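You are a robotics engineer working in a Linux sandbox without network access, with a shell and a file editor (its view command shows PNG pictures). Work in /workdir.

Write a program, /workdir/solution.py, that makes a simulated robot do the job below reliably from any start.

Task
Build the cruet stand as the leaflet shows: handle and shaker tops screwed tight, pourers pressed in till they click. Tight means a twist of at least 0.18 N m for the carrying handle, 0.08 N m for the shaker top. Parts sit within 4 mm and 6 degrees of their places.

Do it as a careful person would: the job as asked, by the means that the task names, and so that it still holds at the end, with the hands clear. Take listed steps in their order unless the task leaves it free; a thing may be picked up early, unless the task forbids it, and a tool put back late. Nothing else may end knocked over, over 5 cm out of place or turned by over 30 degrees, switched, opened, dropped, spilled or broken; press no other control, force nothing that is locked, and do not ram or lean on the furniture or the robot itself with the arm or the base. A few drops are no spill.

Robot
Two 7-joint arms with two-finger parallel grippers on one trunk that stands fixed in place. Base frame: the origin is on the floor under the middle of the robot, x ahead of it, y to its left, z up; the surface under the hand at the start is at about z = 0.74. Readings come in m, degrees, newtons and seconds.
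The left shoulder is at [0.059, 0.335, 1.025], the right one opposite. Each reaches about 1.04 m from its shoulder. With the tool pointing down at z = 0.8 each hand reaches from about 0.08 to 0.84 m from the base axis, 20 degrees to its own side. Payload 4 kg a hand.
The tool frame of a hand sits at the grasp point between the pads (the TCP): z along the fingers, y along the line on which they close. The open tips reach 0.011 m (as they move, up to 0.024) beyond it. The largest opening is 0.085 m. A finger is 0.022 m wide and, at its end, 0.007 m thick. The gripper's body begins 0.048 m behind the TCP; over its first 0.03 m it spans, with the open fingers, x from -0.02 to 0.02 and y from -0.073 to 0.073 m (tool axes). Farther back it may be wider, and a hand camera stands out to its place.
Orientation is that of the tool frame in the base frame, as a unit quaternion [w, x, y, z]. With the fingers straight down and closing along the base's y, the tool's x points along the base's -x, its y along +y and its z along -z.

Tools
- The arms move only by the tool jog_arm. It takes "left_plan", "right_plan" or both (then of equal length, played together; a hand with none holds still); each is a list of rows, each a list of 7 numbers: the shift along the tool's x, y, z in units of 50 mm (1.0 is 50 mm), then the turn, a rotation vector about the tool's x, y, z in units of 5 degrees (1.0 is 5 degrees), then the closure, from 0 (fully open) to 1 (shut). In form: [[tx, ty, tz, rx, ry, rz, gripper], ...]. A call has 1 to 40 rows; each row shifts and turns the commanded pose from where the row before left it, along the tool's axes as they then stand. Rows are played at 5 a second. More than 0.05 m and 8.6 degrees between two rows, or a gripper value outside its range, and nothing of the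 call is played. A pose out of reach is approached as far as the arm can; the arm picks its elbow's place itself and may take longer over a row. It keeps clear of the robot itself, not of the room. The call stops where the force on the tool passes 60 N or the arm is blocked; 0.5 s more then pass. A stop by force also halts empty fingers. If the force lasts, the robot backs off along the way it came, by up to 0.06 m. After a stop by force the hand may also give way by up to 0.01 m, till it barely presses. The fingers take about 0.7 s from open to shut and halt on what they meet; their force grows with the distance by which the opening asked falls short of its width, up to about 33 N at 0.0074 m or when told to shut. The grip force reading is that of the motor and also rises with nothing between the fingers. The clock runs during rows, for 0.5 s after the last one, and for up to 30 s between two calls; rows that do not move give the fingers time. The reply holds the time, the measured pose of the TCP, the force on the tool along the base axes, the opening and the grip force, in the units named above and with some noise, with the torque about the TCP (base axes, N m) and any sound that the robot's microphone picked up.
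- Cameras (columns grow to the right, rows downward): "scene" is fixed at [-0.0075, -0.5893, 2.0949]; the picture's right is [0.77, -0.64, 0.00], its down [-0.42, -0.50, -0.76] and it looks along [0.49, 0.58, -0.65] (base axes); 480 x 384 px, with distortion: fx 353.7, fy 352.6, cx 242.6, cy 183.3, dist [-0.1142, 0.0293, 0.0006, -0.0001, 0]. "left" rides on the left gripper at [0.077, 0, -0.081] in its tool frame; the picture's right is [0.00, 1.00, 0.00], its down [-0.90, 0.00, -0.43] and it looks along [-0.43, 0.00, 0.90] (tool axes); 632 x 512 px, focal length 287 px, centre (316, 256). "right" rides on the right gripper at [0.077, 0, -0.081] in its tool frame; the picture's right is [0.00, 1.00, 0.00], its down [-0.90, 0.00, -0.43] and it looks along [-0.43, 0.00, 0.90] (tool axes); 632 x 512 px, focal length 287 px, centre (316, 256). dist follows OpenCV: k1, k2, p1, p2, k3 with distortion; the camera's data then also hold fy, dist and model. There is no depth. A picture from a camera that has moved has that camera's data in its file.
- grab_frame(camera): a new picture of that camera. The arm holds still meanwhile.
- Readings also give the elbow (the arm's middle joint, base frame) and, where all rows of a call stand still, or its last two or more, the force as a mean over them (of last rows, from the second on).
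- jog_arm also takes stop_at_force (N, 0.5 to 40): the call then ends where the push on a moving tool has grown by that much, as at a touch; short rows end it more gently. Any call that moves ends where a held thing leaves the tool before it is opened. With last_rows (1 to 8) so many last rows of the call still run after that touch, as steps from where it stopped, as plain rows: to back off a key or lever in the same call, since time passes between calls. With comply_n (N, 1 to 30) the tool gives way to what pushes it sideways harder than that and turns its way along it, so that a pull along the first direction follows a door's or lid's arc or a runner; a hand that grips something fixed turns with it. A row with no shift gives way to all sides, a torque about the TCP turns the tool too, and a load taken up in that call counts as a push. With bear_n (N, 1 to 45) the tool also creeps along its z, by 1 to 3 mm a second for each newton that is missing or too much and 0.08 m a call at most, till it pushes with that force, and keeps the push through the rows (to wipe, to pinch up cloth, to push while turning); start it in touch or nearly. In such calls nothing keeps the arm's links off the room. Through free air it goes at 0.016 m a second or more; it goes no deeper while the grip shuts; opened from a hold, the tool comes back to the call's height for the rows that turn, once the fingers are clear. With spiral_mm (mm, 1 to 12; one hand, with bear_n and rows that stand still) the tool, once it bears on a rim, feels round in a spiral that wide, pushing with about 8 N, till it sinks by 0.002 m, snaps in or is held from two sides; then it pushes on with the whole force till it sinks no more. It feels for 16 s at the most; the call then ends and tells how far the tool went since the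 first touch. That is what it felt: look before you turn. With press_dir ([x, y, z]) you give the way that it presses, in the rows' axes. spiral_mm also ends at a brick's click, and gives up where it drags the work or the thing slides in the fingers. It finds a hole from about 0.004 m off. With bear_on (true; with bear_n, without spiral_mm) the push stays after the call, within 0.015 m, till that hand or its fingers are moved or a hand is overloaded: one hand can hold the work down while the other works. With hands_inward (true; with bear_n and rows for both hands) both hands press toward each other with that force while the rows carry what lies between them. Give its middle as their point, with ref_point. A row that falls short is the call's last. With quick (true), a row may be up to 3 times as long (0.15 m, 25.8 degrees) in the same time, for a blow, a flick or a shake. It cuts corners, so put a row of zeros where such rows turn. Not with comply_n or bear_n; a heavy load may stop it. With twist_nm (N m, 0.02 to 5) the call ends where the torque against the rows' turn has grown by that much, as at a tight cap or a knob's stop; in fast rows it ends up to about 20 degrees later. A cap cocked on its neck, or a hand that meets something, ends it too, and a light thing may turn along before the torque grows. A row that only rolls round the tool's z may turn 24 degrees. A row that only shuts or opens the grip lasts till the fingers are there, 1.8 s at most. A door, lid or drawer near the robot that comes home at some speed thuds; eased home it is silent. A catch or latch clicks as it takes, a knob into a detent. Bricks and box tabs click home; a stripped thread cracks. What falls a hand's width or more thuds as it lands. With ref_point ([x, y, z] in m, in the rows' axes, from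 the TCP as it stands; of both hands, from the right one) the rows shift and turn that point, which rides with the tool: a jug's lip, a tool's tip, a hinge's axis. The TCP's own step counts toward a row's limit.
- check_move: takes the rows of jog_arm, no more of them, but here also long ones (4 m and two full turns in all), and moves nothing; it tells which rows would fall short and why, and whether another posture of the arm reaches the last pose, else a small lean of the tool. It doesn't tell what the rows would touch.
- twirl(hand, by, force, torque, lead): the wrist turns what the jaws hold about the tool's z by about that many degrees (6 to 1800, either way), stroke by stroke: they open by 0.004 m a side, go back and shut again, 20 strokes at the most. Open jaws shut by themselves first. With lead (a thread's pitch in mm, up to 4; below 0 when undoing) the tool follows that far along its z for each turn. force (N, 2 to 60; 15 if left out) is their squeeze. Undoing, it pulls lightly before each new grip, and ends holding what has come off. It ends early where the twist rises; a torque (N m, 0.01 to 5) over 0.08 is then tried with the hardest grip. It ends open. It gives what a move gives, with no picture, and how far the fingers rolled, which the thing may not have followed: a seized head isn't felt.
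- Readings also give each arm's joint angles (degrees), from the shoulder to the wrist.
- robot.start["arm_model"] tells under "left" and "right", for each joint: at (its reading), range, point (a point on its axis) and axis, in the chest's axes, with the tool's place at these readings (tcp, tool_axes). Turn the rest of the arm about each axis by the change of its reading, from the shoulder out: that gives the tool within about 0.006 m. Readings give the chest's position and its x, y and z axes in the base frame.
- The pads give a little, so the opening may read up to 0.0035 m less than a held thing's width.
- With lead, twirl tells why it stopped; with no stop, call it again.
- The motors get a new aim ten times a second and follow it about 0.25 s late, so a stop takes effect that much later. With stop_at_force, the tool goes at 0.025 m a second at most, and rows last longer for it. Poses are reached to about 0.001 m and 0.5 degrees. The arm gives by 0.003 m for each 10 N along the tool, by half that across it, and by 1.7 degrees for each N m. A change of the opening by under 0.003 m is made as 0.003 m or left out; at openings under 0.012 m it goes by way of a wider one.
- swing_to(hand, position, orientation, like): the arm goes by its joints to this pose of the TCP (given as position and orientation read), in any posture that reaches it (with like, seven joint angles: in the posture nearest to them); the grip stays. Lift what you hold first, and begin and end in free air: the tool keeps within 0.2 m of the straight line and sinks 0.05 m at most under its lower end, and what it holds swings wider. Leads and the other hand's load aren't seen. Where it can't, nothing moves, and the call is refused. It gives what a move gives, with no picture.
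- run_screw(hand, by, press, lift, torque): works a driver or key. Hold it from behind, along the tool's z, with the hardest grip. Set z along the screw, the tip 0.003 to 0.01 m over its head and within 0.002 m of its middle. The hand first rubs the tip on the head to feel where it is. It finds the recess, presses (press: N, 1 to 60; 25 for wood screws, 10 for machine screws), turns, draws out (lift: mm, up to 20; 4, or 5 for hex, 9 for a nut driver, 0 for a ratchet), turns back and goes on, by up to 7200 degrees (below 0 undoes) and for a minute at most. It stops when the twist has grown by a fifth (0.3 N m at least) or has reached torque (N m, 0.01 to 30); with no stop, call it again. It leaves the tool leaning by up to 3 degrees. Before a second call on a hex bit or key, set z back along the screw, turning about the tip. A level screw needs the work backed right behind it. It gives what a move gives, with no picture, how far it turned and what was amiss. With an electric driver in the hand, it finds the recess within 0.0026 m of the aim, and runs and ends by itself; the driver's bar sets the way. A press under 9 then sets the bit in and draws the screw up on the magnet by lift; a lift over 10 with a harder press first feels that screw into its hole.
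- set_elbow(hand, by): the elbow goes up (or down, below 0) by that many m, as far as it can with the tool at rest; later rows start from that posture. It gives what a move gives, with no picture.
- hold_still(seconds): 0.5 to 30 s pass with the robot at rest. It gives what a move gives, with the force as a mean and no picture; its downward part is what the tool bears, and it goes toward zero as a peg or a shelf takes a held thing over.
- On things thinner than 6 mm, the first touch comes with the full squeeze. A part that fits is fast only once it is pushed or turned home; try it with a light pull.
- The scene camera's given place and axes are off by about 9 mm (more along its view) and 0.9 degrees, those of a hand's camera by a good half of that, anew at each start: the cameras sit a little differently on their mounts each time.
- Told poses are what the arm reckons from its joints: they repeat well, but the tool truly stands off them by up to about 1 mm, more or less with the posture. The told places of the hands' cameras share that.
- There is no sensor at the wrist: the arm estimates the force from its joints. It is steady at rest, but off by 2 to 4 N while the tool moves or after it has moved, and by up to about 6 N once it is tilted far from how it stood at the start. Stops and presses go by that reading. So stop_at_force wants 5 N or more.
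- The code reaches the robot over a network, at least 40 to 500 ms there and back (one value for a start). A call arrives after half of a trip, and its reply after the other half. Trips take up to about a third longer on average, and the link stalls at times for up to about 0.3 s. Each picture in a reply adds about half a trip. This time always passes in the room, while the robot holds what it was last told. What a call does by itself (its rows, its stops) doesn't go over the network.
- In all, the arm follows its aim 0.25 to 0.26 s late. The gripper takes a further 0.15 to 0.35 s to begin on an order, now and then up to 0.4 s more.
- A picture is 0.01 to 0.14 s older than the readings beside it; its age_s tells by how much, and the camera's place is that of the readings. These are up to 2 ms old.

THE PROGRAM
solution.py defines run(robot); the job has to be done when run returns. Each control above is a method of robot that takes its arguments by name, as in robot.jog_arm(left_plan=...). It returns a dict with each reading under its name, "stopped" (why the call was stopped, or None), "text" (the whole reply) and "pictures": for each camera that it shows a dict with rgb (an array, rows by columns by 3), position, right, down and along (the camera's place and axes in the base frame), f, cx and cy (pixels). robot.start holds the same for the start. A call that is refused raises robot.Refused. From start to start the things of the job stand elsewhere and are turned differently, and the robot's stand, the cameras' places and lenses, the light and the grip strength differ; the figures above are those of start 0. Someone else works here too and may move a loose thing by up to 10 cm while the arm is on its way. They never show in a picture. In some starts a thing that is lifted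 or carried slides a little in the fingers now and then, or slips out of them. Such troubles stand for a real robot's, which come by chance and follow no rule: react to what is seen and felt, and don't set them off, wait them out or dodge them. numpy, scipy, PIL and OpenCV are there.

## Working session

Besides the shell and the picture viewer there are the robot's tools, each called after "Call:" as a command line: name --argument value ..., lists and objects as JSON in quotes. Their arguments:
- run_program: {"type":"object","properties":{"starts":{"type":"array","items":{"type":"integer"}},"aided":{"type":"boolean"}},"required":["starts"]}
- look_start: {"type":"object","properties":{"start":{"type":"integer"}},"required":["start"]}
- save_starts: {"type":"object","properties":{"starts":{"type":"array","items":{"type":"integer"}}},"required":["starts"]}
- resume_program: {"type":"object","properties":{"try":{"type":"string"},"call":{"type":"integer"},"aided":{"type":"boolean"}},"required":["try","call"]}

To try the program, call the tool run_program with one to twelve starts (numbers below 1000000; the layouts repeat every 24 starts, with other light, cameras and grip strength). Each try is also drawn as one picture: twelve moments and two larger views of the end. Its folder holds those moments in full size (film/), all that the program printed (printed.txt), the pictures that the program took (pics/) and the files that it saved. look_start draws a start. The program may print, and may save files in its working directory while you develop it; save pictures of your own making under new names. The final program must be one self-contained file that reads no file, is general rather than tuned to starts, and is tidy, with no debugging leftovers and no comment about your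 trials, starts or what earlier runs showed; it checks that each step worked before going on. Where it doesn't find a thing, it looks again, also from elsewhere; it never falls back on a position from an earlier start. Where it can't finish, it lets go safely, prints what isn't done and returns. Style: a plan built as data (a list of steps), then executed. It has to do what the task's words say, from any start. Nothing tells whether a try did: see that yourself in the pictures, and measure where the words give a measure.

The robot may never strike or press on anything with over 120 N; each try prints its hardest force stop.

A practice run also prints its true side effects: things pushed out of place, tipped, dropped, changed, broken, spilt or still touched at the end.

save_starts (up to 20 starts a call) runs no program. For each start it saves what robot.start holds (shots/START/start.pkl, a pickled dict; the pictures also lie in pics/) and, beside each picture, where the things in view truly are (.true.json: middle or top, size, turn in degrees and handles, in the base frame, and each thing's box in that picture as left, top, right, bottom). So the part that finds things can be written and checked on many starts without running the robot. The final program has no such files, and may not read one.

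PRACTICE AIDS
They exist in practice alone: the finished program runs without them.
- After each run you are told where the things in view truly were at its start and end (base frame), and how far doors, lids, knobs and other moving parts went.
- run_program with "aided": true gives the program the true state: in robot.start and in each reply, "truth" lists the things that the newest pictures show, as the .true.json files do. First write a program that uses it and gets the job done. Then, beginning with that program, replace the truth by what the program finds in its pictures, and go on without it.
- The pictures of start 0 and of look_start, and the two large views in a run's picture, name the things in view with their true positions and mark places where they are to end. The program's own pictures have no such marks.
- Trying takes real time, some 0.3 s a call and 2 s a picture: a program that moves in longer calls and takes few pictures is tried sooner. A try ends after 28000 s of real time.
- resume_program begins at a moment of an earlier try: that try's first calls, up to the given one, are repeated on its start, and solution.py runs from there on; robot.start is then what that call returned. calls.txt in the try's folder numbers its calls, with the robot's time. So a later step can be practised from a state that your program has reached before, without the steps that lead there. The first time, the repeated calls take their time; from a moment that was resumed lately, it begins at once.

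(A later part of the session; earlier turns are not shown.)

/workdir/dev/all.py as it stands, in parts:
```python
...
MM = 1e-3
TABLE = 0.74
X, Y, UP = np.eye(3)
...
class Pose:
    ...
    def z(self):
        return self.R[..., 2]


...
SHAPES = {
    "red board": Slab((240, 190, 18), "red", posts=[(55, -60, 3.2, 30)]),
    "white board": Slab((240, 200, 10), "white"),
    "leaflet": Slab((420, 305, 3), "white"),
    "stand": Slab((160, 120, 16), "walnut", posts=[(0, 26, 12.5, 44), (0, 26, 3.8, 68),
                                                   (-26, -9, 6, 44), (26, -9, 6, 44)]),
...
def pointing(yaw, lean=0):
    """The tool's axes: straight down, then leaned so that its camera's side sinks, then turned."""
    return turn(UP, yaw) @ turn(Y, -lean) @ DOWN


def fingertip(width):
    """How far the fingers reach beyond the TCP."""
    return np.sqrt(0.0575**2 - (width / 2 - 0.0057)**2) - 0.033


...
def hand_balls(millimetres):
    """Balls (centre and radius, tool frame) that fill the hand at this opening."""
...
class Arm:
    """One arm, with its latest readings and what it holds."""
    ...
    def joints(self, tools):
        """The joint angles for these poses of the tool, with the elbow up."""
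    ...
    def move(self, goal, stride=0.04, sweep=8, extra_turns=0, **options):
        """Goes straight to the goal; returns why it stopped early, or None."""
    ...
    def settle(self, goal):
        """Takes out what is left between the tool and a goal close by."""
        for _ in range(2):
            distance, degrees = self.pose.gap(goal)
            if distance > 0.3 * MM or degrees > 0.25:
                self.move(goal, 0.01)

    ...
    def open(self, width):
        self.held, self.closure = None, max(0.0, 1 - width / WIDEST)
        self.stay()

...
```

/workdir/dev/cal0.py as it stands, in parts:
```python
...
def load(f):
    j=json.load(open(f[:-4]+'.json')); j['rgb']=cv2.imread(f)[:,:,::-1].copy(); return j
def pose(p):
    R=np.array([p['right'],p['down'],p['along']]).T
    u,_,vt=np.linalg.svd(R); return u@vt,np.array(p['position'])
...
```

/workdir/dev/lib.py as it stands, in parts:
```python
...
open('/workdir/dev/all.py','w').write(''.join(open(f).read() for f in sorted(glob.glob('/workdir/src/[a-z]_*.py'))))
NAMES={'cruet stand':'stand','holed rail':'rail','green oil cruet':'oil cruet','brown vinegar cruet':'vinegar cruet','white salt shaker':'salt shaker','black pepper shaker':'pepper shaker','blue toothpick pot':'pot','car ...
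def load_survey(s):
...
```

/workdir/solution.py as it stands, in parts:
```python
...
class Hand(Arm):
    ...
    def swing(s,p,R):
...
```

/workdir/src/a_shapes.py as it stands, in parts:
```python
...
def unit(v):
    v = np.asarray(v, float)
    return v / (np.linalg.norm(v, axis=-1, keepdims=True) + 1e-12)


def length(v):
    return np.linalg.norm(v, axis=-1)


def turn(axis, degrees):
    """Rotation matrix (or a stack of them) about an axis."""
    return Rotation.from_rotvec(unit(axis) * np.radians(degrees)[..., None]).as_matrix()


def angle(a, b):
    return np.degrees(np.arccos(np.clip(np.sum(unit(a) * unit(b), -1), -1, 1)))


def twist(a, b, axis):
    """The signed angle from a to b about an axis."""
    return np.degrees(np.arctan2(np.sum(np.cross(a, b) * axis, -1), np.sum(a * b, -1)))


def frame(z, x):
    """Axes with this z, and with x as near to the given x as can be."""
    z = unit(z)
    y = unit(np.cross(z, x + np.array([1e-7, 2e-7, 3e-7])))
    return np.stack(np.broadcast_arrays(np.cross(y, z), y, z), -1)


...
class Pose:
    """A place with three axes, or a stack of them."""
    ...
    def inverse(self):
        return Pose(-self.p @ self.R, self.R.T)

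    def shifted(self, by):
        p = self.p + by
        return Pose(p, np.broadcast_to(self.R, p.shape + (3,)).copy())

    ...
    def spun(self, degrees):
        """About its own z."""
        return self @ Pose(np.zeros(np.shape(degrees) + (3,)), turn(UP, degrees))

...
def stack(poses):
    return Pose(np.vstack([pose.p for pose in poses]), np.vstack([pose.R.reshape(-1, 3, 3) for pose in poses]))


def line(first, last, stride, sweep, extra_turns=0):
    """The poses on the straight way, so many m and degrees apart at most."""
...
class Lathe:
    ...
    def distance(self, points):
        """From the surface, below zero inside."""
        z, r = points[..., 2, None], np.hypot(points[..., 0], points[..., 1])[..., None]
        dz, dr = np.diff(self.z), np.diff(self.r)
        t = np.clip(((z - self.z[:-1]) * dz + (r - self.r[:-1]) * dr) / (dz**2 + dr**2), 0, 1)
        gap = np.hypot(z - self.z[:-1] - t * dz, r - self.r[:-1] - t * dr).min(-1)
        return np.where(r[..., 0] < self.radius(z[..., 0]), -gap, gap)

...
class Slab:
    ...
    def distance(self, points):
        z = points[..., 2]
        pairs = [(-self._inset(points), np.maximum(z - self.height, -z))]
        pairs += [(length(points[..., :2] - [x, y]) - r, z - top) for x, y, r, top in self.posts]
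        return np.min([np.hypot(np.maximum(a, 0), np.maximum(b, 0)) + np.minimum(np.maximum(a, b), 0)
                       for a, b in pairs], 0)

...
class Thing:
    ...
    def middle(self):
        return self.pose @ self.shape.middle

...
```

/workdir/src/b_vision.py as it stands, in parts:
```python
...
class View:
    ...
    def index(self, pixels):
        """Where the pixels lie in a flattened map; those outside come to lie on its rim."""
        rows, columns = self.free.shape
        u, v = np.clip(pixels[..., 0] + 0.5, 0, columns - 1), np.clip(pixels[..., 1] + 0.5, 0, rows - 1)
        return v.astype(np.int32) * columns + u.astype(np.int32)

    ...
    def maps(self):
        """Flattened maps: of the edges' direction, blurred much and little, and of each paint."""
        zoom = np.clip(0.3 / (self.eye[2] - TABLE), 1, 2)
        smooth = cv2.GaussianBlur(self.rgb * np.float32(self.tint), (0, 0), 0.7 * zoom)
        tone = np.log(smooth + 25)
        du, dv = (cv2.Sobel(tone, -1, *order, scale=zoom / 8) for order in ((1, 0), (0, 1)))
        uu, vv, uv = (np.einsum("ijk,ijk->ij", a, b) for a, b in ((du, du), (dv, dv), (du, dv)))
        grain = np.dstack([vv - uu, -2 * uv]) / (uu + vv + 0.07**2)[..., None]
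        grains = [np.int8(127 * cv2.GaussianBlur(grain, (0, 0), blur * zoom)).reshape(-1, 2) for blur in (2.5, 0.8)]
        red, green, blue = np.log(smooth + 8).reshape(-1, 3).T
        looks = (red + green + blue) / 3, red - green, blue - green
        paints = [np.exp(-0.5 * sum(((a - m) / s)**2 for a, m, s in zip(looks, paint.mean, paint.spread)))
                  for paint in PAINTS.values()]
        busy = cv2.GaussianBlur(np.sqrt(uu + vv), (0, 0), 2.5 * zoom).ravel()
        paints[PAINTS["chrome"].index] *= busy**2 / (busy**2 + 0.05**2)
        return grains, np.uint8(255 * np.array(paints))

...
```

```bash
cd /workdir; cat > src/d_plan.py <<'E'


# ---------------------------------------------------------------- free room

FAR = 0.03


class Room:
    """The things on the table. Beyond them to either side anything may stand, up to 0.15 m high."""

    def __init__(self):
        self.things, self.sides = [], (-1.0, 1.0)

    def without(self, *things):
        return [thing for thing in self.things if thing not in things]

    def gaps(self, poses, balls, ignored):
        """For each pose, the gaps (FAR at most) from balls in its frame to the table and to each thing."""
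        centres = poses @ balls[:, :3]
        radii = np.broadcast_to(balls[:, 3], centres.shape[:2])
        height, y = centres[..., 2] - TABLE, centres[..., 1]
        within = np.minimum(y - self.sides[0], self.sides[1] - y)
        gaps = [(np.minimum(height, np.maximum(within, height - 0.15)) - radii).min(1)]
        for thing in self.without(ignored):
            offsets, gap = centres - thing.middle, np.full(radii.shape, FAR)
            near = np.einsum("ijk,ijk->ij", offsets, offsets) < (thing.shape.reach + FAR + radii)**2
            gap[near] = thing.distance(centres[near]) - radii[near]
            gaps.append(gap.min(1))
        return np.minimum(gaps, FAR).T

    def crowding(self, poses, balls, ignored, roomy=0.01):
        """A cost for each pose, which grows as gaps shrink and is infinite where one closes."""
        gaps = self.gaps(poses, balls, ignored)
        return np.where(gaps.min(1) < 0.8 * MM, np.inf, (np.maximum(1 - gaps / roomy, 0)**2).sum(1))

    def route(self, arm, start, goal, balls, ignored, lowest=TABLE):
        """A clear way up, across and down, as legs of (end pose, extra turns of the wrist), or None."""
        ends = stack([start, goal])
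        tight = np.minimum(self.gaps(ends, balls, ignored).min(1), 0.012) - 3 * MM
        inward = unit((arm.shoulder - ends.p) * [1, 1, 0])
        ways = [[(goal, 0, tight.min())]] if start.gap(goal)[0] < 0.08 and start.gap(goal)[1] < 30 else []
        for rise, pull, turns in product((0, 0.02, 0.04, 0.07, 0.1, 0.14, 0.2), (0, 0.05, 0.12), (0, -1, 1)):
            height = max(start.p[2], goal.p[2], lowest) + rise
            over = ends.shifted((height - ends.p[:, 2:]) * UP + pull * inward)
            ways.append([(over[0], 0, tight[0]), (over[1], turns, 0.018), (goal, 0, tight[1])])
        least = min(arm.slack(start) - 3, -3)
        for way in ways:
            legs = [line(first, last, 0.015, 5, turns)
                    for first, (last, turns, _) in zip([start] + [leg[0] for leg in way], way)]
            path = stack([start] + legs)
            if arm.slack(path).min() < least or abs(np.diff(arm.joints(path), axis=0)).max() > 30:
                continue
            if all(self.gaps(poses, balls, ignored).min() > leg[2] for poses, leg in zip(legs, way)):
                return [leg[:2] for leg in way]
        return None


# ---------------------------------------------------------------- grips

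LEANS = (0, 10, 20, 30, 45, 60, 75, 90, 105, 120)
SPINS = np.arange(0, 360, 15.0)
BACK, LIFT, HOVER = 0.06, 0.025, 0.035

# Where the pads bear: station on the axis, width there, how far the tips reach past it (mm);
# the least and the most that the fingers lean from the axis; and a cost.
CRUET_GRIPS = [(101, 21.4, 9, 0, 45, 0), (45, 46, 12, 45, 120, 0)]
SHAKER_GRIPS = [(48, 33, 7, 0, 30, 0), (36, 33, 8, 45, 120, 0)]
GRIPS = {
    "stand": [(35, 25, 10, 0, 30, 0)],
    "rail": [(4, 48, 2.5, 0, 0, 0), (5, 48, 2, 10, 10, 2)],
    "oil cruet": CRUET_GRIPS,
    "vinegar cruet": CRUET_GRIPS,
    "salt shaker": SHAKER_GRIPS,
    "pepper shaker": SHAKER_GRIPS,
    "pot": [(47, 28, 6, 0, 30, 0), (36, 28, 6, 45, 120, 0)],
    "handle": [(114, 30, 11, 0, 30, 0), (60, 10, 5, 45, 120, 0), (42, 10, 5, 45, 120, 0.2),
               (78, 10, 5, 45, 120, 0.2), (114, 30, 6, 45, 120, 0.5), (11, 25, 5, 75, 105, 0.8)],
    "pourer": [(18, 21, 4, 0, 10, 0), (20, 21, 2.5, 20, 30, 0.3), (19, 21, 4, 60, 120, 0)],
    "top": [(8, 30, 5, 0, 0, 0), (10, 30, 4, 10, 20, 0.4), (12, 30, 4, 45, 120, 1), (5, 30, 4, 150, 180, 1)],
}


@dataclass(eq=False)
class Grip:
    """The tool's pose in a thing's frame, and what goes with it."""
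    hold: Pose
    width: float
    opening: float
    lean: float
    cost: float

    @cached_property
    def balls(self):
        fingers = hand_balls(round(self.width / MM))
        return np.vstack([hand_balls(round(self.opening / MM)), fingers[fingers[:, 2] > 0.005]])


@cache
def grips(kind):
    shape, ways = SHAPES[kind], []
    flat = isinstance(shape, Slab)
    yaws = {"stand": SPINS, "rail": (90, 270)}.get(kind, [0])
    for station, width, depth, least, most, cost in GRIPS[kind]:
        leans = {side * lean for lean in LEANS + (150,) for side in (-1, 1) if least <= lean <= most}
        ways += [((0, 26 * flat, station), pointing(yaw, lean), width, depth, abs(lean), cost)
                 for lean in sorted(leans) for yaw in yaws]
    if kind == "pourer":
        ways += [((0, aside, 26), frame(X, side * Y), 52, 6.5, 180, 0.6 + abs(aside) / 20)
                 for aside in (-6, -3, 0, 3, 6) for side in (-1, 1)]
    found = []
    for point, R, width, depth, lean, cost in ways:
        hold = Pose(np.array(point) * MM - R[:, 2] * (fingertip(width * MM) - depth * MM), R)
        for play, risk in ((20, 0),) if kind == "rail" else ((10, 0), (5, 0.6)):
            grip = Grip(hold, width * MM, (width + play) * MM, lean, cost + risk)
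            balls = hand_balls(round(grip.opening / MM))
            if (shape.distance(hold @ balls[:, :3]) - balls[:, 3]).min() > 1.5 * MM:
                found.append(grip)
    return found


def spins_of(kind, poses):
    """A turned part may be taken and set down at any angle about its axis."""
    return stack([pose.spun(SPINS if isinstance(SHAPES[kind], Lathe) else SPINS[:1]) for pose in poses])


@dataclass
class Goal:
    """Poses that a thing may be brought to, with a cost for each. It meets their rim when it is
    entry above them, and the grip may lean so far from its axis."""
    poses: list
    costs: list
    entry: float = 0
    lean: float = 180
    seat: str = None


@dataclass
class Transfer:
    cost: float
    arm: Arm
    grip: Grip
    start: Pose
    end: Pose
    goal: Goal


def rate(room, arm, thing, grip, poses, rise):
    """What it costs to have this grip on the thing at each of these poses, to come to it along
    the fingers, and to raise it."""
    tools = poses @ grip.hold
    costs, lean = np.full(len(tools.p), np.inf), angle(tools.z, -UP)
    roll = abs(90 - angle(tools.R[..., 1], UP))
    able = np.flatnonzero((lean < 92) & (roll < 35))
    if not len(able):
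        return costs
    stages = [tools[able].shifted(by) for by in (0, -BACK * tools.z[able], rise * UP)]
    slack = np.min([arm.slack(stage) for stage in stages], 0)
    able, slack = able[slack > 0], slack[slack > 0]
    if not len(able):
        return costs
    tools, poses = tools[able], poses[able]
    lever = np.sum(np.cross((poses @ thing.shape.middle[None])[:, 0] - tools.p, UP) * tools.R[..., 1], 1)
    costs[able] = (0.5 * (lean[able] / 60)**2 + 0.5 * (roll[able] / 20)**2 + 0.5 * np.exp(-slack / 12)
                   + (lever / (0.02 if thing.kind == "stand" else 0.05))**2
                   + room.crowding(tools, grip.balls, thing))
    able, tools = able[np.isfinite(costs[able])], tools[np.isfinite(costs[able])]
    if len(able):
        costs[able] += 0.3 * (room.crowding(tools.shifted(-0.6 * BACK * tools.z), grip.balls, thing)
                              + room.crowding(tools.shifted(LIFT * UP), grip.balls, thing))
    return costs


def plan_transfer(room, arms, thing, goals):
    """The cheapest way to bring the thing to one of the goals with one grip, or None."""
    starts, picks, found = spins_of(thing.kind, [thing.pose]), [], []
    for arm, grip in product(arms, grips(thing.kind)):
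        costs = rate(room, arm, thing, grip, starts, LIFT) + grip.cost
        costs += length(thing.middle - arm.shoulder) + 0.4 * (arm.sign * thing.middle[1] < -0.1)
        if np.isfinite(costs.min()):
            picks.append((costs.min(), arm, grip, starts[costs.argmin()]))
    for goal in goals:
        ends = spins_of(thing.kind, goal.poses)
        extras = np.repeat(goal.costs, len(ends.p) // len(goal.poses))
        for cost, arm, grip, start in sorted(picks, key=lambda pick: pick[0]):
            if grip.lean > goal.lean or cost + extras.min() > min([way.cost for way in found], default=np.inf):
                continue
            costs = cost + extras + rate(room, arm, thing, grip, ends, goal.entry + HOVER)
            costs += angle(ends.R @ grip.hold.R[:, 0], start.R @ grip.hold.R[:, 0]) / 900
            points = grip.hold.inverse() @ thing.shape.around[::20]
            balls = np.vstack([grip.balls, np.c_[points, np.zeros(len(points))]])
            for i in np.argsort(costs)[:3]:
                if costs[i] < min([way.cost for way in found], default=np.inf) and room.route(
                        arm, (start @ grip.hold).shifted(LIFT * UP),
                        (ends[i] @ grip.hold).shifted((goal.entry + HOVER) * UP), balls, thing):
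                    found.append(Transfer(costs[i], arm, grip, start, ends[i], goal))
    return min(found, key=lambda way: way.cost, default=None)


def free_spots(room, thing, poses, costs, **details):
    """A goal from those of the poses that have room round them."""
    points = thing.shape.around[::7]
    gaps = room.gaps(stack(poses), np.c_[points, np.zeros(len(points))], thing)[:, 1:].min(1)
    costs = np.array(costs) + 2 * (1 - gaps / FAR)
    return Goal([pose for pose, gap in zip(poses, gaps) if gap > 0.012], costs[gaps > 0.012], **details)


def table_goals(room, thing, detour=0.0):
    """Places on the free table in front of the robot: to stand the thing up, or to lay it so
    that the next grip can."""
    if thing.kind == "stand":
        spots = np.array(list(product((0.42, 0.38, 0.34), (0, -0.05, 0.05), [TABLE])))
        goals = [free_spots(room, thing, [Pose(p, turn(UP, 180)) for p in spots], 8 * length(spots - spots[0]))]
    else:
        spots = np.array(list(product((0.42, 0.35), (-0.3, -0.21, 0.21, 0.3), [TABLE])))
        costs = detour + length(abs(spots) - [0.42, 0.21, TABLE])
        lying = [Pose(p + thing.shape.r.max() * UP + np.sign(p[1]) * Y * thing.shape.height / 2,
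                      frame(-np.sign(p[1]) * Y, UP)) for p in spots]
        goals = [free_spots(room, thing, [Pose(p) for p in spots], costs, lean=65),
                 free_spots(room, thing, lying, costs + 2.5)]
    return [goal for goal in goals if goal.poses]
E
cat > dev/p1.py <<'E'
exec(open('/workdir/dev/lib.py').read())
W=pickle.load(open('/workdir/dev/worlds.pkl','rb'))
class FakeRobot:
    start=pickle.load(open('/workdir/shots/0/start.pkl','rb'))
def world(s):
    room=Room(); room.things=[Thing(k,Pose(p.copy(),R.copy())) for k,p,R in W[s][0]]
    for t in room.things:
        if t.kind=='red board' and t.pose.R[0,0]<0: t.pose=t.pose.spun(180)
        if isinstance(t.shape,Lathe): t.pose=Pose(t.pose.p,frame(t.pose.z,UP if abs(t.pose.z[2])<.9 else X))
    ys=np.concatenate([(t.pose@t.shape.around)[:,1] for t in room.things]); room.sides=(ys.min()-.06,ys.max()+.06)
    return room
SE={'rail':('rail','stand',(0,0,44),24,0,12),'handle':('handle','rail',(0,26,8),16,5,90),'oil':('oil cruet','rail',(-48,26,-28),36,0,30),'vin':('vinegar cruet','rail',(48,26,-28),36,0,30),
'p1':('pourer','oil',(0,0,100),12,4,90),'p2':('pourer','vin',(0,0,100),12,4,90),'salt':('salt shaker','rail',(-52,-33,-28),36,0,30),'pepper':('pepper shaker','rail',(52,-33,-28),36,0,30),
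't1':('top','salt',(0,0,60),6,3,90),'t2':('top','pepper',(0,0,60),6,3,90),'pot':('pot','rail',(0,-35,-28),36,0,30)}
def desc(w,t):
    a=w.start@w.grip.hold; b=w.end@w.grip.hold
    return f"{w.arm.side[0]}[w{w.grip.width*1e3:.0f}/{w.grip.opening*1e3:.0f} a{w.grip.lean} l{angle(a.z,-UP):.0f}>{angle(b.z,-UP):.0f} c{w.cost:.1f}]{'S' if w.goal.seat else 'U' if w.end.z[2]>.9 else 'L'}"
if __name__=='__main__':
  print({k:len(grips(k)) for k in GRIPS})
  for s in map(int,sys.argv[1:]):
    t0=time.time(); room=world(s); arms=[Arm(FakeRobot,x) for x in('left','right')]; placed={}; out=[]
    st=[t for t in room.things if t.kind=='stand'][0]; placed['stand']=st
    def resting_on(thing):
        return [t for t in room.without(thing) if isinstance(t.shape,Lathe) and min(thing.distance(t.pose@t.shape.around-h*UP).min() for h in(.008,.016,.024))<-.002]
    def aside(thing):
        for b in resting_on(thing):
            w=plan_transfer(room,arms,b,table_goals(room,b)); out.append('aside '+b.kind+(desc(w,b) if w else 'FAIL'))
            if w: b.pose=w.end
    aside(st); w=plan_transfer(room,arms,st,table_goals(room,st)); out.append('stand'+(desc(w,st) if w else 'FAIL'))
    st.pose=w.end if w else Pose(np.array([.42,0,TABLE]),turn(UP,180))
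    for name,(kind,host,off,entry,loose,lean) in SE.items():
        t=[t for t in room.things if t.kind==kind and t not in placed.values()][0]; txt=name
        seat=Pose(placed[host].pose@(np.array(off)*MM),placed[host].pose.R if kind=='rail' else np.eye(3)); aside(t)
        for k in range(4):
            g=[Goal([seat.shifted(loose*MM*UP)],[0],(entry-loose)*MM,lean,name)]+(table_goals(room,t,1.5) if kind!='rail' else [])
            w=plan_transfer(room,arms,t,g)
            if not w: txt+=' FAIL'; break
            txt+=' '+desc(w,t); t.pose=w.end
            if w.goal.seat: break
        else: txt+=' LOOP'
        t.pose=seat; placed[name]=t; out.append(txt)
    print(s,f'{time.time()-t0:.0f}s',' | '.join(out),flush=True)
E
OMP_NUM_THREADS=1 python3 dev/p1.py 0 5 8
```

```text
{'stand': 336, 'rail': 6, 'oil cruet': 40, 'vinegar cruet': 40, 'salt shaker': 38, 'pepper shaker': 38, 'pot': 38, 'handle': 118, 'pourer': 54, 'top': 38}
0 13s standl[w25/35 a0 l0>0 c0.9]U | rail l[w48/68 a0 l0>0 c1.4]S | handle l[w10/20 a90 l2>90 c2.4]S | oil r[w21/31 a20 l20>20 c1.0]S | vin r[w21/31 a10 l10>10 c1.1]S | p1 l[w21/31 a0 l0>0 c1.6]S | p2 l[w21/31 a0 l0>0 c1.7]S | salt r[w33/43 a10 l10>10 c1.2]S | pepper r[w33/43 a10 l10>10 c1.3]S | t1 r[w30/40 a0 l0>0 c1.8]S | t2 r[w30/40 a0 l0>0 c1.7]S | pot r[w28/38 a0 l0>0 c2.3]U l[w28/38 a10 l10>10 c2.1]U l[w28/38 a10 l10>10 c2.1]U l[w28/38 a10 l10>10 c2.1]U LOOP
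5 15s aside vinegar cruetr[w46/56 a60 l12>60 c1.6]U | standr[w25/35 a0 l0>0 c0.9]U | rail l[w48/68 a0 l0>0 c1.3]S | handle r[w10/20 a90 l30>90 c5.1]S | oil r[w21/31 a10 l10>10 c1.0]S | vin l[w21/31 a0 l0>0 c0.5]S | p1 FAIL | p2 l[w52/62 a180 l0>0 c7.2]L r[w21/31 a90 l0>0 c5.2]L r[w21/31 a90 l0>0 c5.2]L r[w21/31 a90 l0>0 c5.2]L LOOP | salt r[w33/43 a10 l10>10 c1.2]S | pepper r[w33/43 a10 l10>10 c1.2]S | t1 r[w30/40 a0 l0>0 c1.7]S | t2 r[w30/40 a10 l10>10 c1.7]S | pot r[w28/38 a0 l0>0 c2.3]U l[w28/38 a10 l10>10 c2.1]U l[w28/38 a10 l10>10 c2.1]U l[w28/38 a10 l10>10 c2.1]U LOOP
8 17s standr[w25/35 a10 l10>10 c1.0]U | rail l[w48/68 a0 l0>0 c1.3]S | handle l[w10/20 a75 l13>75 c2.8]S | oil r[w21/31 a0 l0>0 c0.8]S | vin r[w21/31 a0 l0>0 c0.8]S | p1 l[w21/31 a90 l0>0 c5.2]L r[w21/31 a90 l0>0 c5.2]L r[w21/31 a90 l0>0 c5.2]L r[w21/31 a90 l0>0 c5.2]L LOOP | p2 l[w21/31 a0 l0>0 c1.6]S | salt r[w33/43 a90 l0>0 c4.9]L l[w33/43 a60 l30>60 c3.3]U r[w33/43 a10 l10>10 c1.1]S | pepper r[w33/43 a10 l10>10 c1.2]S | t1 r[w30/40 a10 l10>10 c1.6]S | t2 r[w30/40 a0 l0>0 c1.7]S | pot r[w28/38 a0 l0>0 c2.2]U l[w28/38 a10 l10>10 c2.1]U l[w28/38 a10 l10>10 c2.1]U l[w28/38 a10 l10>10 c2.1]U LOOP
```

```bash
cd /workdir; cat > dev/p2.py <<'E'
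exec(open('/workdir/dev/p1.py').read().split("if __name__")[0])
room=Room(); arms=[Arm(FakeRobot,x) for x in('left','right')]
st=Thing('stand',Pose(np.array([.42,0,TABLE]),turn(UP,180))); room.things=[st]; placed={'stand':st}
for name,(kind,host,off,entry,loose,lean) in SE.items():
    seat=Pose(placed[host].pose@(np.array(off)*MM),placed[host].pose.R if kind=='rail' else np.eye(3)); t=Thing(kind,seat); placed[name]=t; room.things.append(t)
    if name in('pot','salt','t1','p2'):
        print(name)
        for g in grips(kind):
            if g.lean<=30 and g.opening-g.width>.009:
                tools=spins_of(kind,[seat])@g.hold; gp=room.gaps(tools,g.balls,t); m=gp.min(1)
                print('  ',round(twist(-UP,g.hold.z,-Y)),(m*1e3).round().astype(int),['table',*placed][gp[m.argmax()].argmin()])
t=Thing('pourer',Pose(np.array([.42,.24,TABLE+.0105]),frame(-Y,UP))); room.things.append(t)
for g in grips('pourer'):
    if g.lean==60: print(g.opening,rate(room,arms[0],t,g,spins_of('pourer',[t.pose]),LIFT).min(),rate(room,arms[0],t,g,spins_of('pourer',[Pose(np.array([.42,.21,TABLE]))]),LIFT).min(),room.gaps(t.pose.spun(np.array([180.]))@g.hold,g.balls,t)[0,0])
E
python3 dev/p2.py
```

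```text
p2
   -10 [  2   2   2  -7 -10  -9  -8  -5  -2   2   2   2   2   2   2   2  -2  -5  -8  -9 -10  -7   2   2] vin
   0 [ 2  2  2 -1 -8 -7 -8 -7 -8 -1  2  2  2  2  2 -1 -8 -7 -8 -7 -8 -1  2  2] vin
   10 [  2   2   2   2  -2  -5  -8  -9 -10  -7   2   2   2   2   2  -7 -10  -9  -8  -5  -2   2   2   2] vin
   -30 [  1  -8 -13 -15 -14  -8   0   3   3   3   3   3   3   3   3   3   3   3   0  -8 -14 -15 -13  -8] vin
   -20 [  4   0  -5 -12 -10  -7  -2   0   4   4   4   4   4   4   4   4   4   0  -2  -7 -10 -12  -5   0] vin
   20 [  4   4   4   4   4   0  -2  -7 -10 -12  -5   0   4   0  -5 -12 -10  -7  -2   0   4   4   4   4] vin
   30 [  3   3   3   3   3   3   0  -8 -14 -15 -13  -8   1  -8 -13 -15 -14  -8   0   3   3   3   3   3] vin
salt
   -30 [ -4   0   0   0   0   0   0   0   0   0  -3  -9 -20 -15 -34 -34 -40 -24 -16 -19 -23 -20 -15 -10] rail
   -20 [ -5   0   2   2   2   2   2   2   2   2  -7 -17 -14 -16 -19 -22 -19 -18 -15 -18 -13 -14 -21 -11] rail
   -10 [ -8  -6  -1  -1  -1   3   3   3   3  -5 -14 -12 -13 -21  -8 -13 -13 -10 -10  -7 -15 -10 -15 -20] rail
   0 [-19 -11  -7 -17 -13  -3  -5   3  -4 -12  -9 -12 -19 -11  -2   4   4   2   2   1  -4 -12  -9 -12] p1
   10 [-13 -21  -9 -28 -18   1  -3  -7 -15 -10 -15 -20  -8  -6   3   3   3   3   3   3   3  -5 -14 -12] rail
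   20 [-14 -16 -21 -16 -19 -18 -15 -18 -13 -14 -21 -11  -5   0   2   2   2   2   2   2   2   2  -7 -17] rail
   30 [-20 -15 -34 -34 -40 -24 -16 -19 -23 -20 -15 -10  -4   0   0   0   0   0   0   0   0   0  -3  -9] rail
t1
   0 [-16  -7   3   3   3   3   3   3  -4 -12  -9 -11 -16  -7   3   3   3   3   3   3  -4 -12  -9 -11] salt
   -20 [  0   3   3   3   3   3   3   3   3  -3  -9 -20 -14 -12 -17 -11 -11  -6  -9 -19 -16 -10 -18  -5] salt
   -10 [ -3  -2   3   3   3   3   3   3   3  -5 -14 -11 -10 -15  -5  -1  -1   2  -2  -6 -14 -10 -11 -15] salt
   10 [-10 -15  -5  -5  -4   3  -2  -6 -14 -10 -11 -15  -3  -2   3   3   3   3   3   3   3  -5 -14 -11] salt
   20 [-14 -12 -17 -13  -8  -6  -9 -19 -16 -10 -18  -5   0   3   3   3   3   3   3   3   3  -3  -9 -20] salt
pot
   -30 [-22 -11  -4  -7  -5   0   0   0  -5  -7  -4 -11 -22 -11 -17 -26 -27 -31 -27 -31 -27 -26 -17 -11] rail
   -20 [-10 -12  -2  -4  -4   1   2   1  -4  -4  -2 -12 -10 -16 -24 -18 -25 -29 -25 -29 -25 -18 -24 -16] rail
   -10 [-18  -5  -5  -5  -2  -4  -5  -4  -2  -5  -5  -5 -18 -27 -21  -8 -12 -20 -21 -20 -12  -8 -21 -27] handle
   0 [-28 -20  -5  -9  -2 -13 -16 -13  -2  -9  -5 -20 -28 -20  -5  -9  -5  -9 -12  -9  -5  -9  -5 -20] p2
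   10 [-18 -27 -21 -12 -12 -12 -18 -12 -12 -12 -21 -27 -18  -5  -5  -5   1   2   3   2   1  -5  -5  -5] rail
   20 [-10 -16 -24 -18 -25 -29 -25 -29 -25 -18 -24 -16 -10 -12  -2  -4  -4   1   2   1  -4  -4  -2 -12] rail
   30 [-22 -11 -17 -26 -27 -31 -27 -31 -27 -26 -17 -11 -22 -11  -4  -7  -5   0   0   0  -5  -7  -4 -11] rail
0.031 0.8768200965735845 0.9431157068981059 -0.32094951009896866
0.026000000000000002 0.8768200965735845 0.9431157068981059 -0.32094951009896866
0.031 0.9721660847146814 inf 0.0015352920758794353
0.026000000000000002 0.9721660847146814 inf 0.0015352920758794353
```

```bash
cd /workdir; cat >> dev/p2.py <<'E'
print('----')
gs=table_goals(room,t,1.5); w=plan_transfer(room,arms,t,gs[:1]); print(w and desc(w,t))
g=[g for g in grips('pourer') if g.lean==60][0]; a=arms[0]
S=spins_of('pourer',[t.pose]); E=spins_of('pourer',[Pose(np.array([.42,.21,TABLE]))])
i=rate(room,a,t,g,S,LIFT).argmin(); c=rate(room,a,t,g,E,LIFT); print(c.round(1)); j=c.argmin()
print(a.joints(S[i]@g.hold).round(),a.joints(E[j]@g.hold).round(),(S[i]@g.hold).p,(E[j]@g.hold).p)
t=placed['pot']
for g in grips('pot'):
    if g.lean in(10,20): print(g.lean,g.opening,[rate(room,a,t,g,spins_of('pot',[t.pose]),.071).min() for a in arms])
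E
python3 dev/p2.py | sed -n '/----/,$p'
```

```text
----
l[w21/31 a60 l30>60 c3.8]U
[inf inf 1.1 0.9 1.  1.1 inf inf inf inf inf inf inf inf inf inf inf inf inf inf inf inf inf inf]
[ 38.  47.   0. 105.  30.  52.  28.] [ -8.  68.   0.  78. -32.  89. 160.] [0.42   0.2109 0.7681] [0.4324 0.2224 0.7691]
20 0.038 [np.float64(2.610202913955102), np.float64(2.550596742458196)]
20 0.033 [np.float64(2.020547278019833), np.float64(1.9609411065229267)]
10 0.038 [np.float64(inf), np.float64(inf)]
10 0.033 [np.float64(inf), np.float64(inf)]
10 0.038 [np.float64(2.307626470677496), np.float64(2.2308303096523407)]
10 0.033 [np.float64(1.8035166218539909), np.float64(1.7267204608288356)]
20 0.038 [np.float64(2.602487492135318), np.float64(2.4960597773304576)]
20 0.033 [np.float64(2.0128318562000427), np.float64(1.9064041413951827)]
```

```bash
cd /workdir; python3 - <<'E'
s=open('src/d_plan.py').read()
s=s.replace('''+ 0.5 * np.exp(-slack / 12)
''','''+ 0.5 * np.exp(-slack / 12)
                   + grip.lean / 60 * (grip.lean < 40) + 0.4 * (arm.sign * tools.p[:, 1] < -0.12)
''')
s=s.replace('''        costs = rate(room, arm, thing, grip, starts, LIFT) + grip.cost
        costs += length(thing.middle - arm.shoulder) + 0.4 * (arm.sign * thing.middle[1] < -0.1)
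''','''        costs = rate(room, arm, thing, grip, starts, LIFT) + grip.cost + length(thing.middle - arm.shoulder)
''')
old=s[s.index('def table_goals'):]
new='''def table_goals(room, thing):
    """Places on the free table in front of the robot: to stand the thing up, or to lay it so
    that the next grip can."""
    if thing.kind == "stand":
        spots = np.array(list(product((0.42, 0.38, 0.34), (0, -0.05, 0.05), [TABLE])))
        goals = [free_spots(room, thing, [Pose(p, turn(UP, 180)) for p in spots], 8 * length(spots - spots[0]))]
    else:
        spots = np.array(list(product((0.42, 0.35), (-0.33, -0.25, 0.25, 0.33), [TABLE])))
        costs = 3 + length(abs(spots) - [0.42, 0.25, TABLE]) + 2 * (length(spots - thing.middle) < 0.07)
        lying = [Pose(p + thing.shape.r.max() * UP + np.sign(p[1]) * Y * thing.shape.height / 2,
                      frame(-np.sign(p[1]) * Y, UP)) for p in spots]
        goals = [free_spots(room, thing, [Pose(p) for p in spots], costs, lean=65),
                 free_spots(room, thing, lying, costs + 2.5)]
    return [goal for goal in goals if goal.poses]
'''
s=s.replace(old,new).replace("((10, 0), (5, 0.6))","((10, 0), (5, 0.8))")
open('src/d_plan.py','w').write(s)
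s=open('dev/p1.py').read().replace("table_goals(room,t,1.5)","table_goals(room,t)").replace(",5,90)",",5,30)").replace(",4,90)",",4,30)").replace(",3,90)",",3,30)")
s=s.replace('''f"{w.arm.side[0]}[w{w.grip.width*1e3:.0f}/{w.grip.opening*1e3:.0f} a{w.grip.lean} l{angle(a.z,-UP):.0f}>{angle(b.z,-UP):.0f} c{w.cost:.1f}]''','''f"{w.arm.side[0]}{w.grip.width*1e3:.0f}{'n' if w.grip.opening-w.grip.width<.007 else ''}a{w.grip.lean}{'' if abs(angle(a.z,-UP)-w.grip.lean)<3 else 'l%.0f'%angle(a.z,-UP)}c{w.cost-(0 if w.goal.seat or t.kind=='stand' else 3 if w.end.z[2]>.9 else 5.5):.0f}''').replace("' | '","'|'").replace("txt=name","txt=name[:3]")
open('dev/p1.py','w').write(s)
E
export OMP_NUM_THREADS=1; (python3 dev/p1.py $(seq 0 11) > /tmp/a.txt &  python3 dev/p1.py $(seq 12 23) > /tmp/b.txt; wait); cat /tmp/a.txt /tmp/b.txt | grep -v "^{" | sed -E 's/\|(rai|t1|t2|pep|sal|oil|vin|p1|p2) [lr][0-9]+a(0|10)c[012]S//g; s/\|pot r28a10c3S//'
```

```text
0 13s standl25a0c1U|han l10a90l2c1L l10a60l30c2U l30a0c1S|oil r21a20c2S
1 12s standr25a0c1U|han r10a60l31c3U r30a0c1S|oil r46a75l15c2L r46a45c2U l21a0c1S|p2 FAIL|sal r33a90l0c1L r33a75l15c1L r33a90l0c1L r33a45c2U LOOP
2 9s standr25a0c1U|han r30a30l66c5S|pep l33a45c2U l33a10c2S
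3 13s standl25a0c1U|han l10a90l2c2L l10a60l30c2U l30a0c1S|oil l46a60l33c3U l21a0c1S|sal r33a90l0c1L r33a60l30c2U l33a10c1S
4 12s standr25a0c1U|han l30a10c1S|oil r46a105l12c2L r46a60l30c2U r21a0c1S|p1 FAIL|p2 FAIL|pep r33a90l0c1L r33a60l30c2U l33a10c2S
5 13s aside vinegar cruetr46a45l27c2U|standr25a0c1U|han l10a90l2c2L l10a60l30c2U l30a0c1S|p1 FAIL|p2 l52a180l0c3L l21a60l30c3U r21a0c1S
6 11s aside salt shakerr33a45l27c2U|standr25a0c1U|han l10a45l33c2U l30a0c1S|oil r46a90l3c1L l46a45c2U l21a0c1S|p1 FAIL
7 13s standr25a0c1U|han l30a0c1S|vin r46a75l16c1L r46a60l30c2U r21a0c1S|sal l33a45c3U l33a10c2S
8 15s standl25a0c1U|han l10a90l2c2L l10a60l30c2U l30a0c1S|p1 l21a90l0c2L l21a60l30c3U l21a0c1S|sal r33a90l0c1L r33a60l30c2U l33a10c1S
9 12s standr25a0c1U|han l10a60l28c2U l30a0c1S|p2 FAIL|sal r33a90l0c1L r33a60l30c2U l33a10c1S
10 14s aside pepper shakerl33a45l34c2U|standr25a0c1U|han l10a75l4c2L l10a60l30c2U l30a0c1S|oil r46a105l12c1L r46a90l0c1L r46a45c2U r21a0c1S
11 12s standr25a0c1U|han l10a60l28c2U l30a0c1S|oil r46a75l18c1L r46a60l30c2U l21a0c1S|vin FAIL|p2 l52a180l0c3L l21a60l30c3U l21a10c1S
12 12s standr25a0c1U|han l10a60l31c3U l30a0c1S|oil r46a120l28c2L r46a60l30c2U l21a0c1S|p2 r21a60l30c3U r21a0c1S
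13 11s standr25a0c1U|han l10a60l28c2U l30a0c1S|p1 l52a180l0c3L l21a60l30c3U l21a10c1S|p2 FAIL
14 13s standr25a0c1U|han r10a105l17c3L r10a60l30c2U r30a0c1S|vin r46a105l12c1L r46a60l30c2U l21a0c1S|p1 l52a180l0c3L l21a60l30c3U r21a0c1S
15 12s standl25a0c1U|han l30a20l68c4S|oil r46a105l12c1L r46a60l30c2U l21a0c1S|p2 l52a180l0c3L l21a60l30c3U r21a0c1S
16 13s standr25a0c1U|han l10a90l2c1L l10a60l30c2U l30a0c1S|p2 l52a180l0c3L l21a60l30c3U r21a0c1S
17 11s standr25a0c1U|han l10a60l28c2U l30a0c1S|p2 FAIL|sal r33a90l0c1L r33a60l30c2U l33a10c1S
18 12s standl25a0c1U|han l10a75l3c2L l10a60l30c2U l30a0c1S|oil r46a90l15c2L r46a60l30c2U l21a0c1S
19 14s standl25a0c1U|han l10a90l2c2L l10a60l30c2U l30a0c1S|sal r33a90l0c1L r33a60l30c2U l33a10c1S
20 17s standl25a0c1U|han l10a90l5c2L l10a60l30c2U l30a0c1S|vin r21a20c2S|p2 l21a60l30c3U l21a0c1S|sal r33a90l0c2L r33a60l30c2U l33a10c1S
21 12s standr25a0c1U|han l10a60l28c2U l30a0c1S|p2 l52a180l0c3L l21a60l30c3U l21a10c1S
22 10s standl25a10c1U|han l10a105l17c2L l10a60l30c2U l30a0c1S|oil FAIL|vin FAIL
23 11s standl25a0c1U|han l30a0c1S|oil r46a105l12c2L r46a60l30c2U l21a0c1S|p1 FAIL
```

```bash
cd /workdir; cat > dev/p3.py <<'E'
exec(open('/workdir/dev/p1.py').read().split("if __name__")[0])
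LEANS=(0,10,20,30,45,60,75,90,105,120,135,150,165)
GRIPS['pourer']+=[(38,6,4,60,120,0),(44,5.6,4,60,120,0),(1,10,4,60,150,0),(4,10,4,120,165,0),(38,6,4,30,45,0)]
for k in('oil cruet','vinegar cruet'): GRIPS[k]=[(101,21.4,9,0,120,0),(45,46,12,45,150,0),(18,46,10,45,165,0),(45,46,5,45,150,0)]
arms=[Arm(FakeRobot,x) for x in('left','right')]
for s,kind in[(1,'pourer'),(4,'pourer'),(5,'pourer'),(6,'pourer'),(9,'pourer'),(13,'pourer'),(17,'pourer'),(23,'pourer'),(11,'vinegar cruet'),(22,'oil cruet'),(22,'vinegar cruet')]:
    room=world(s); room.things=[t for t in room.things if t.kind not in('stand','rail','handle')]
    for t in [t for t in room.things if t.kind==kind and t.pose.z[2]<.9]:
        res=[]; names=['table']+[o.kind for o in room.without(t)]
        for g in grips(kind):
            T=spins_of(kind,[t.pose])@g.hold; ok=(angle(T.z,-UP)<80)&(abs(90-angle(T.R[...,1],UP))<50)
            ok&=np.max([np.min([a.slack(T),a.slack(T.shifted(LIFT*UP))],0) for a in arms],0)>0
            if not ok.any(): continue
            T=T[ok]; gp=room.gaps(T,g.balls,t); i=gp.min(1).argmax()
            c=g.hold@np.array([0,0,fingertip(g.width)-.004])
            res.append((round(gp[i].min()*1e3,1),names[gp[i].argmin()][:5],f'w{g.width*1e3:.0f}/{g.opening*1e3:.0f} s{c[2]*1e3:.0f} a{g.lean} l{angle(T.z[i],-UP):.0f} r{90-angle(T.R[i,:,1],UP):.0f}'))
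        b=[o for o in room.things if o.kind==('red board' if kind=='pourer' else 'leaflet')][0]
        print(s,kind,t.middle.round(3),t.pose.z.round(2),'gap foot/mid/top',(b.distance(t.pose@(np.outer([0,.33,1],UP)*t.shape.height))*1e3).round(1)); print('    ',sorted(res)[::-1][:3])
E
python3 dev/p3.py | sed 's/np.float64//g'
```

```text
1 pourer [0.548 0.021 0.75 ] [0.95 0.31 0.  ] gap foot/mid/top [22.  16.7  6. ]
     [((-1.5), 'table', 'w10/20 s4 a150 l60 r0'), ((-1.5), 'table', 'w10/20 s1 a150 l60 r0'), ((-1.5), 'table', 'w10/15 s1 a150 l60 r0')]
4 pourer [0.557 0.017 0.75 ] [ 0.93 -0.37  0.  ] gap foot/mid/top [ 8.3 14.7 27.7]
     [((3.5), 'red b', 'w6/11 s44 a90 l0 r0'), ((3.5), 'red b', 'w6/11 s44 a90 l0 r-0'), ((3.3), 'table', 'w6/11 s44 a75 l15 r0')]
4 pourer [0.684 0.016 0.75 ] [ 0.89 -0.45  0.  ] gap foot/mid/top [ 7.2 15.  30.8]
     [((5.7), 'red b', 'w6/11 s44 a90 l0 r0'), ((3.5), 'red b', 'w6/16 s44 a90 l0 r0'), ((3.3), 'table', 'w6/16 s44 a105 l15 r0')]
5 pourer [0.64  0.069 0.75 ] [0.91 0.42 0.  ] gap foot/mid/top [26.8 19.7  5.2]
     [((-1.6), 'table', 'w10/20 s4 a150 l60 r0'), ((-1.6), 'table', 'w10/20 s1 a150 l60 r0'), ((-1.6), 'table', 'w10/15 s1 a150 l60 r0')]
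5 pourer [0.701 0.071 0.75 ] [ 0.99 -0.14  0.  ] gap foot/mid/top [10.5 12.8 17.5]
     [((0.2), 'table', 'w6/11 s44 a90 l30 r-30'), ((0.2), 'table', 'w6/11 s38 a90 l30 r-30'), ((-0.7), 'poure', 'w52/62 s26 a180 l0 r0')]
6 pourer [0.646 0.065 0.75 ] [-0.86  0.5  -0.  ] gap foot/mid/top [33.1 24.4  6.9]
     [((0.0), 'red b', 'w21/26 s19 a90 l15 r15'), ((0.0), 'red b', 'w21/26 s19 a90 l15 r-15'), ((-1.4), 'table', 'w21/26 s19 a105 l21 r15')]
9 pourer [0.582 0.075 0.75 ] [-0.99  0.14  0.  ] gap foot/mid/top [13.7 11.3  6.3]
     [((-0.9), 'red b', 'w52/57 s26 a180 l0 r0'), ((-0.9), 'red b', 'w52/57 s26 a180 l0 r-0'), ((-1.3), 'red b', 'w52/62 s26 a180 l0 r0')]
13 pourer [0.638 0.119 0.75 ] [ 1.  -0.1  0. ] gap foot/mid/top [13.5 15.2 18.5]
     [((3.5), 'table', 'w52/62 s26 a180 l0 r0'), ((3.5), 'table', 'w52/62 s26 a180 l0 r0'), ((3.5), 'table', 'w52/62 s26 a180 l0 r-0')]
13 pourer [0.7   0.122 0.75 ] [-0.9   0.43  0.  ] gap foot/mid/top [24.2 16.8  1.8]
     [((-3.4), 'red b', 'w21/26 s19 a90 l30 r30'), ((-3.4), 'red b', 'w21/26 s19 a90 l30 r-30'), ((-3.8), 'table', 'w6/11 s38 a105 l47 r-45')]
17 pourer [0.673 0.068 0.75 ] [ 0.89 -0.45  0.  ] gap foot/mid/top [ 5.4 13.  28.6]
     [((3.6), 'red b', 'w6/11 s44 a90 l0 r0'), ((3.2), 'table', 'w6/11 s44 a105 l15 r0'), ((3.2), 'table', 'w6/11 s44 a105 l15 r-0')]
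23 pourer [0.73  0.165 0.75 ] [ 0.92 -0.39 -0.  ] gap foot/mid/top [ 9.8 16.5 30.2]
     [((5.7), 'red b', 'w6/11 s44 a90 l0 r0'), ((3.4), 'red b', 'w6/16 s44 a90 l0 r0'), ((3.4), 'red b', 'w6/11 s38 a90 l0 r0')]
11 vinegar cruet [ 0.788 -0.074  0.763] [ 0.07  1.   -0.01] gap foot/mid/top [46.3 23.3 19.6]
     [((5.7), 'salt ', 'w46/56 s21 a120 l29 r-0'), ((5.7), 'salt ', 'w46/51 s21 a120 l29 r-0'), ((5.1), 'leafl', 'w46/51 s18 a90 l15 r15')]
22 oil cruet [ 0.89  -0.3    0.762] [ 1.   -0.02 -0.05] gap foot/mid/top [264.6 262.7 270.7]
     [((8.3), 'table', 'w46/56 s21 a120 l27 r0'), ((8.3), 'table', 'w46/51 s21 a120 l27 r0'), ((7.7), 'table', 'w46/56 s45 a120 l27 r0')]
22 vinegar cruet [ 0.896 -0.06   0.762] [ 1.   -0.   -0.04] gap foot/mid/top [38.6 23.  69.3]
     [((2.3), 'table', 'w46/56 s21 a120 l31 r-15'), ((2.3), 'table', 'w46/51 s21 a120 l31 r-15'), ((1.9), 'leafl', 'w46/56 s22 a135 l43 r0')]
```

```bash
cd /workdir; cp solution.py dev/survey_solution.py; cat > dev/build.sh <<'E'
#!/bin/bash
# usage: build.sh [extra dev file]
cd /workdir; cat src/[a-z]_*.py $1 > solution.py; python3 -c "import ast;ast.parse(open('solution.py').read())" && wc -l solution.py
E
chmod +x dev/build.sh; cat > dev/e1.py <<'E'


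np.set_printoptions(precision=4,suppress=True,linewidth=200)
def run(robot):
    a=Arm(robot,'left'); r=Arm(robot,'right'); r.swing(r.rest)
    def tr(name):
        o=robot.grab_frame(camera='left'); return [t for t in o['truth'] if t['name']==name][0]
    b=[t for t in robot.start['truth'] if t['name']=='red drying board'][0]; print(b)
    B=Pose(np.array([*b['centre'][:2],TABLE]),turn(UP,b['yaw']+90))
    if B.R[0,0]<0: B=B.spun(180)
    a.swing(Pose(B@np.array([0,.2,.25]),B.R@pointing(0)))
    a.open(.02); print('w',a.width,{k:v for k,v in a.reply.items() if not k.startswith(('left','right')) and k not in('truth',)})
    for h,gap in((.013,.003),(.003,.003),(.003,-.002)):
        b=tr('red drying board'); c0=np.array(b['centre']); y0=(B.inverse()@c0)[1]+.095
        T=lambda y,z: Pose(B@np.array([0,y0+a.width/2+y,z+fingertip(a.width)]),B.R@pointing(0))
        a.move(T(.025,.06)); a.move(T(.025,h),.02); a.settle(T(.025,h))
        print(a.move(T(gap,h),.002), a.pose.p-T(gap,h).p, a.reply['left_force'])
        a.move(T(.025,h),.01); a.move(T(.025,.12))
        b=tr('red drying board'); print(h,gap,'board moved',(np.array(b['centre'])-c0)@B.R,b['yaw'])
    print(robot.check_move(left_plan=[[0,0,-1,0,0,0,0]]*20))
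E
dev/build.sh dev/e1.py
```

```text
1091 solution.py
```

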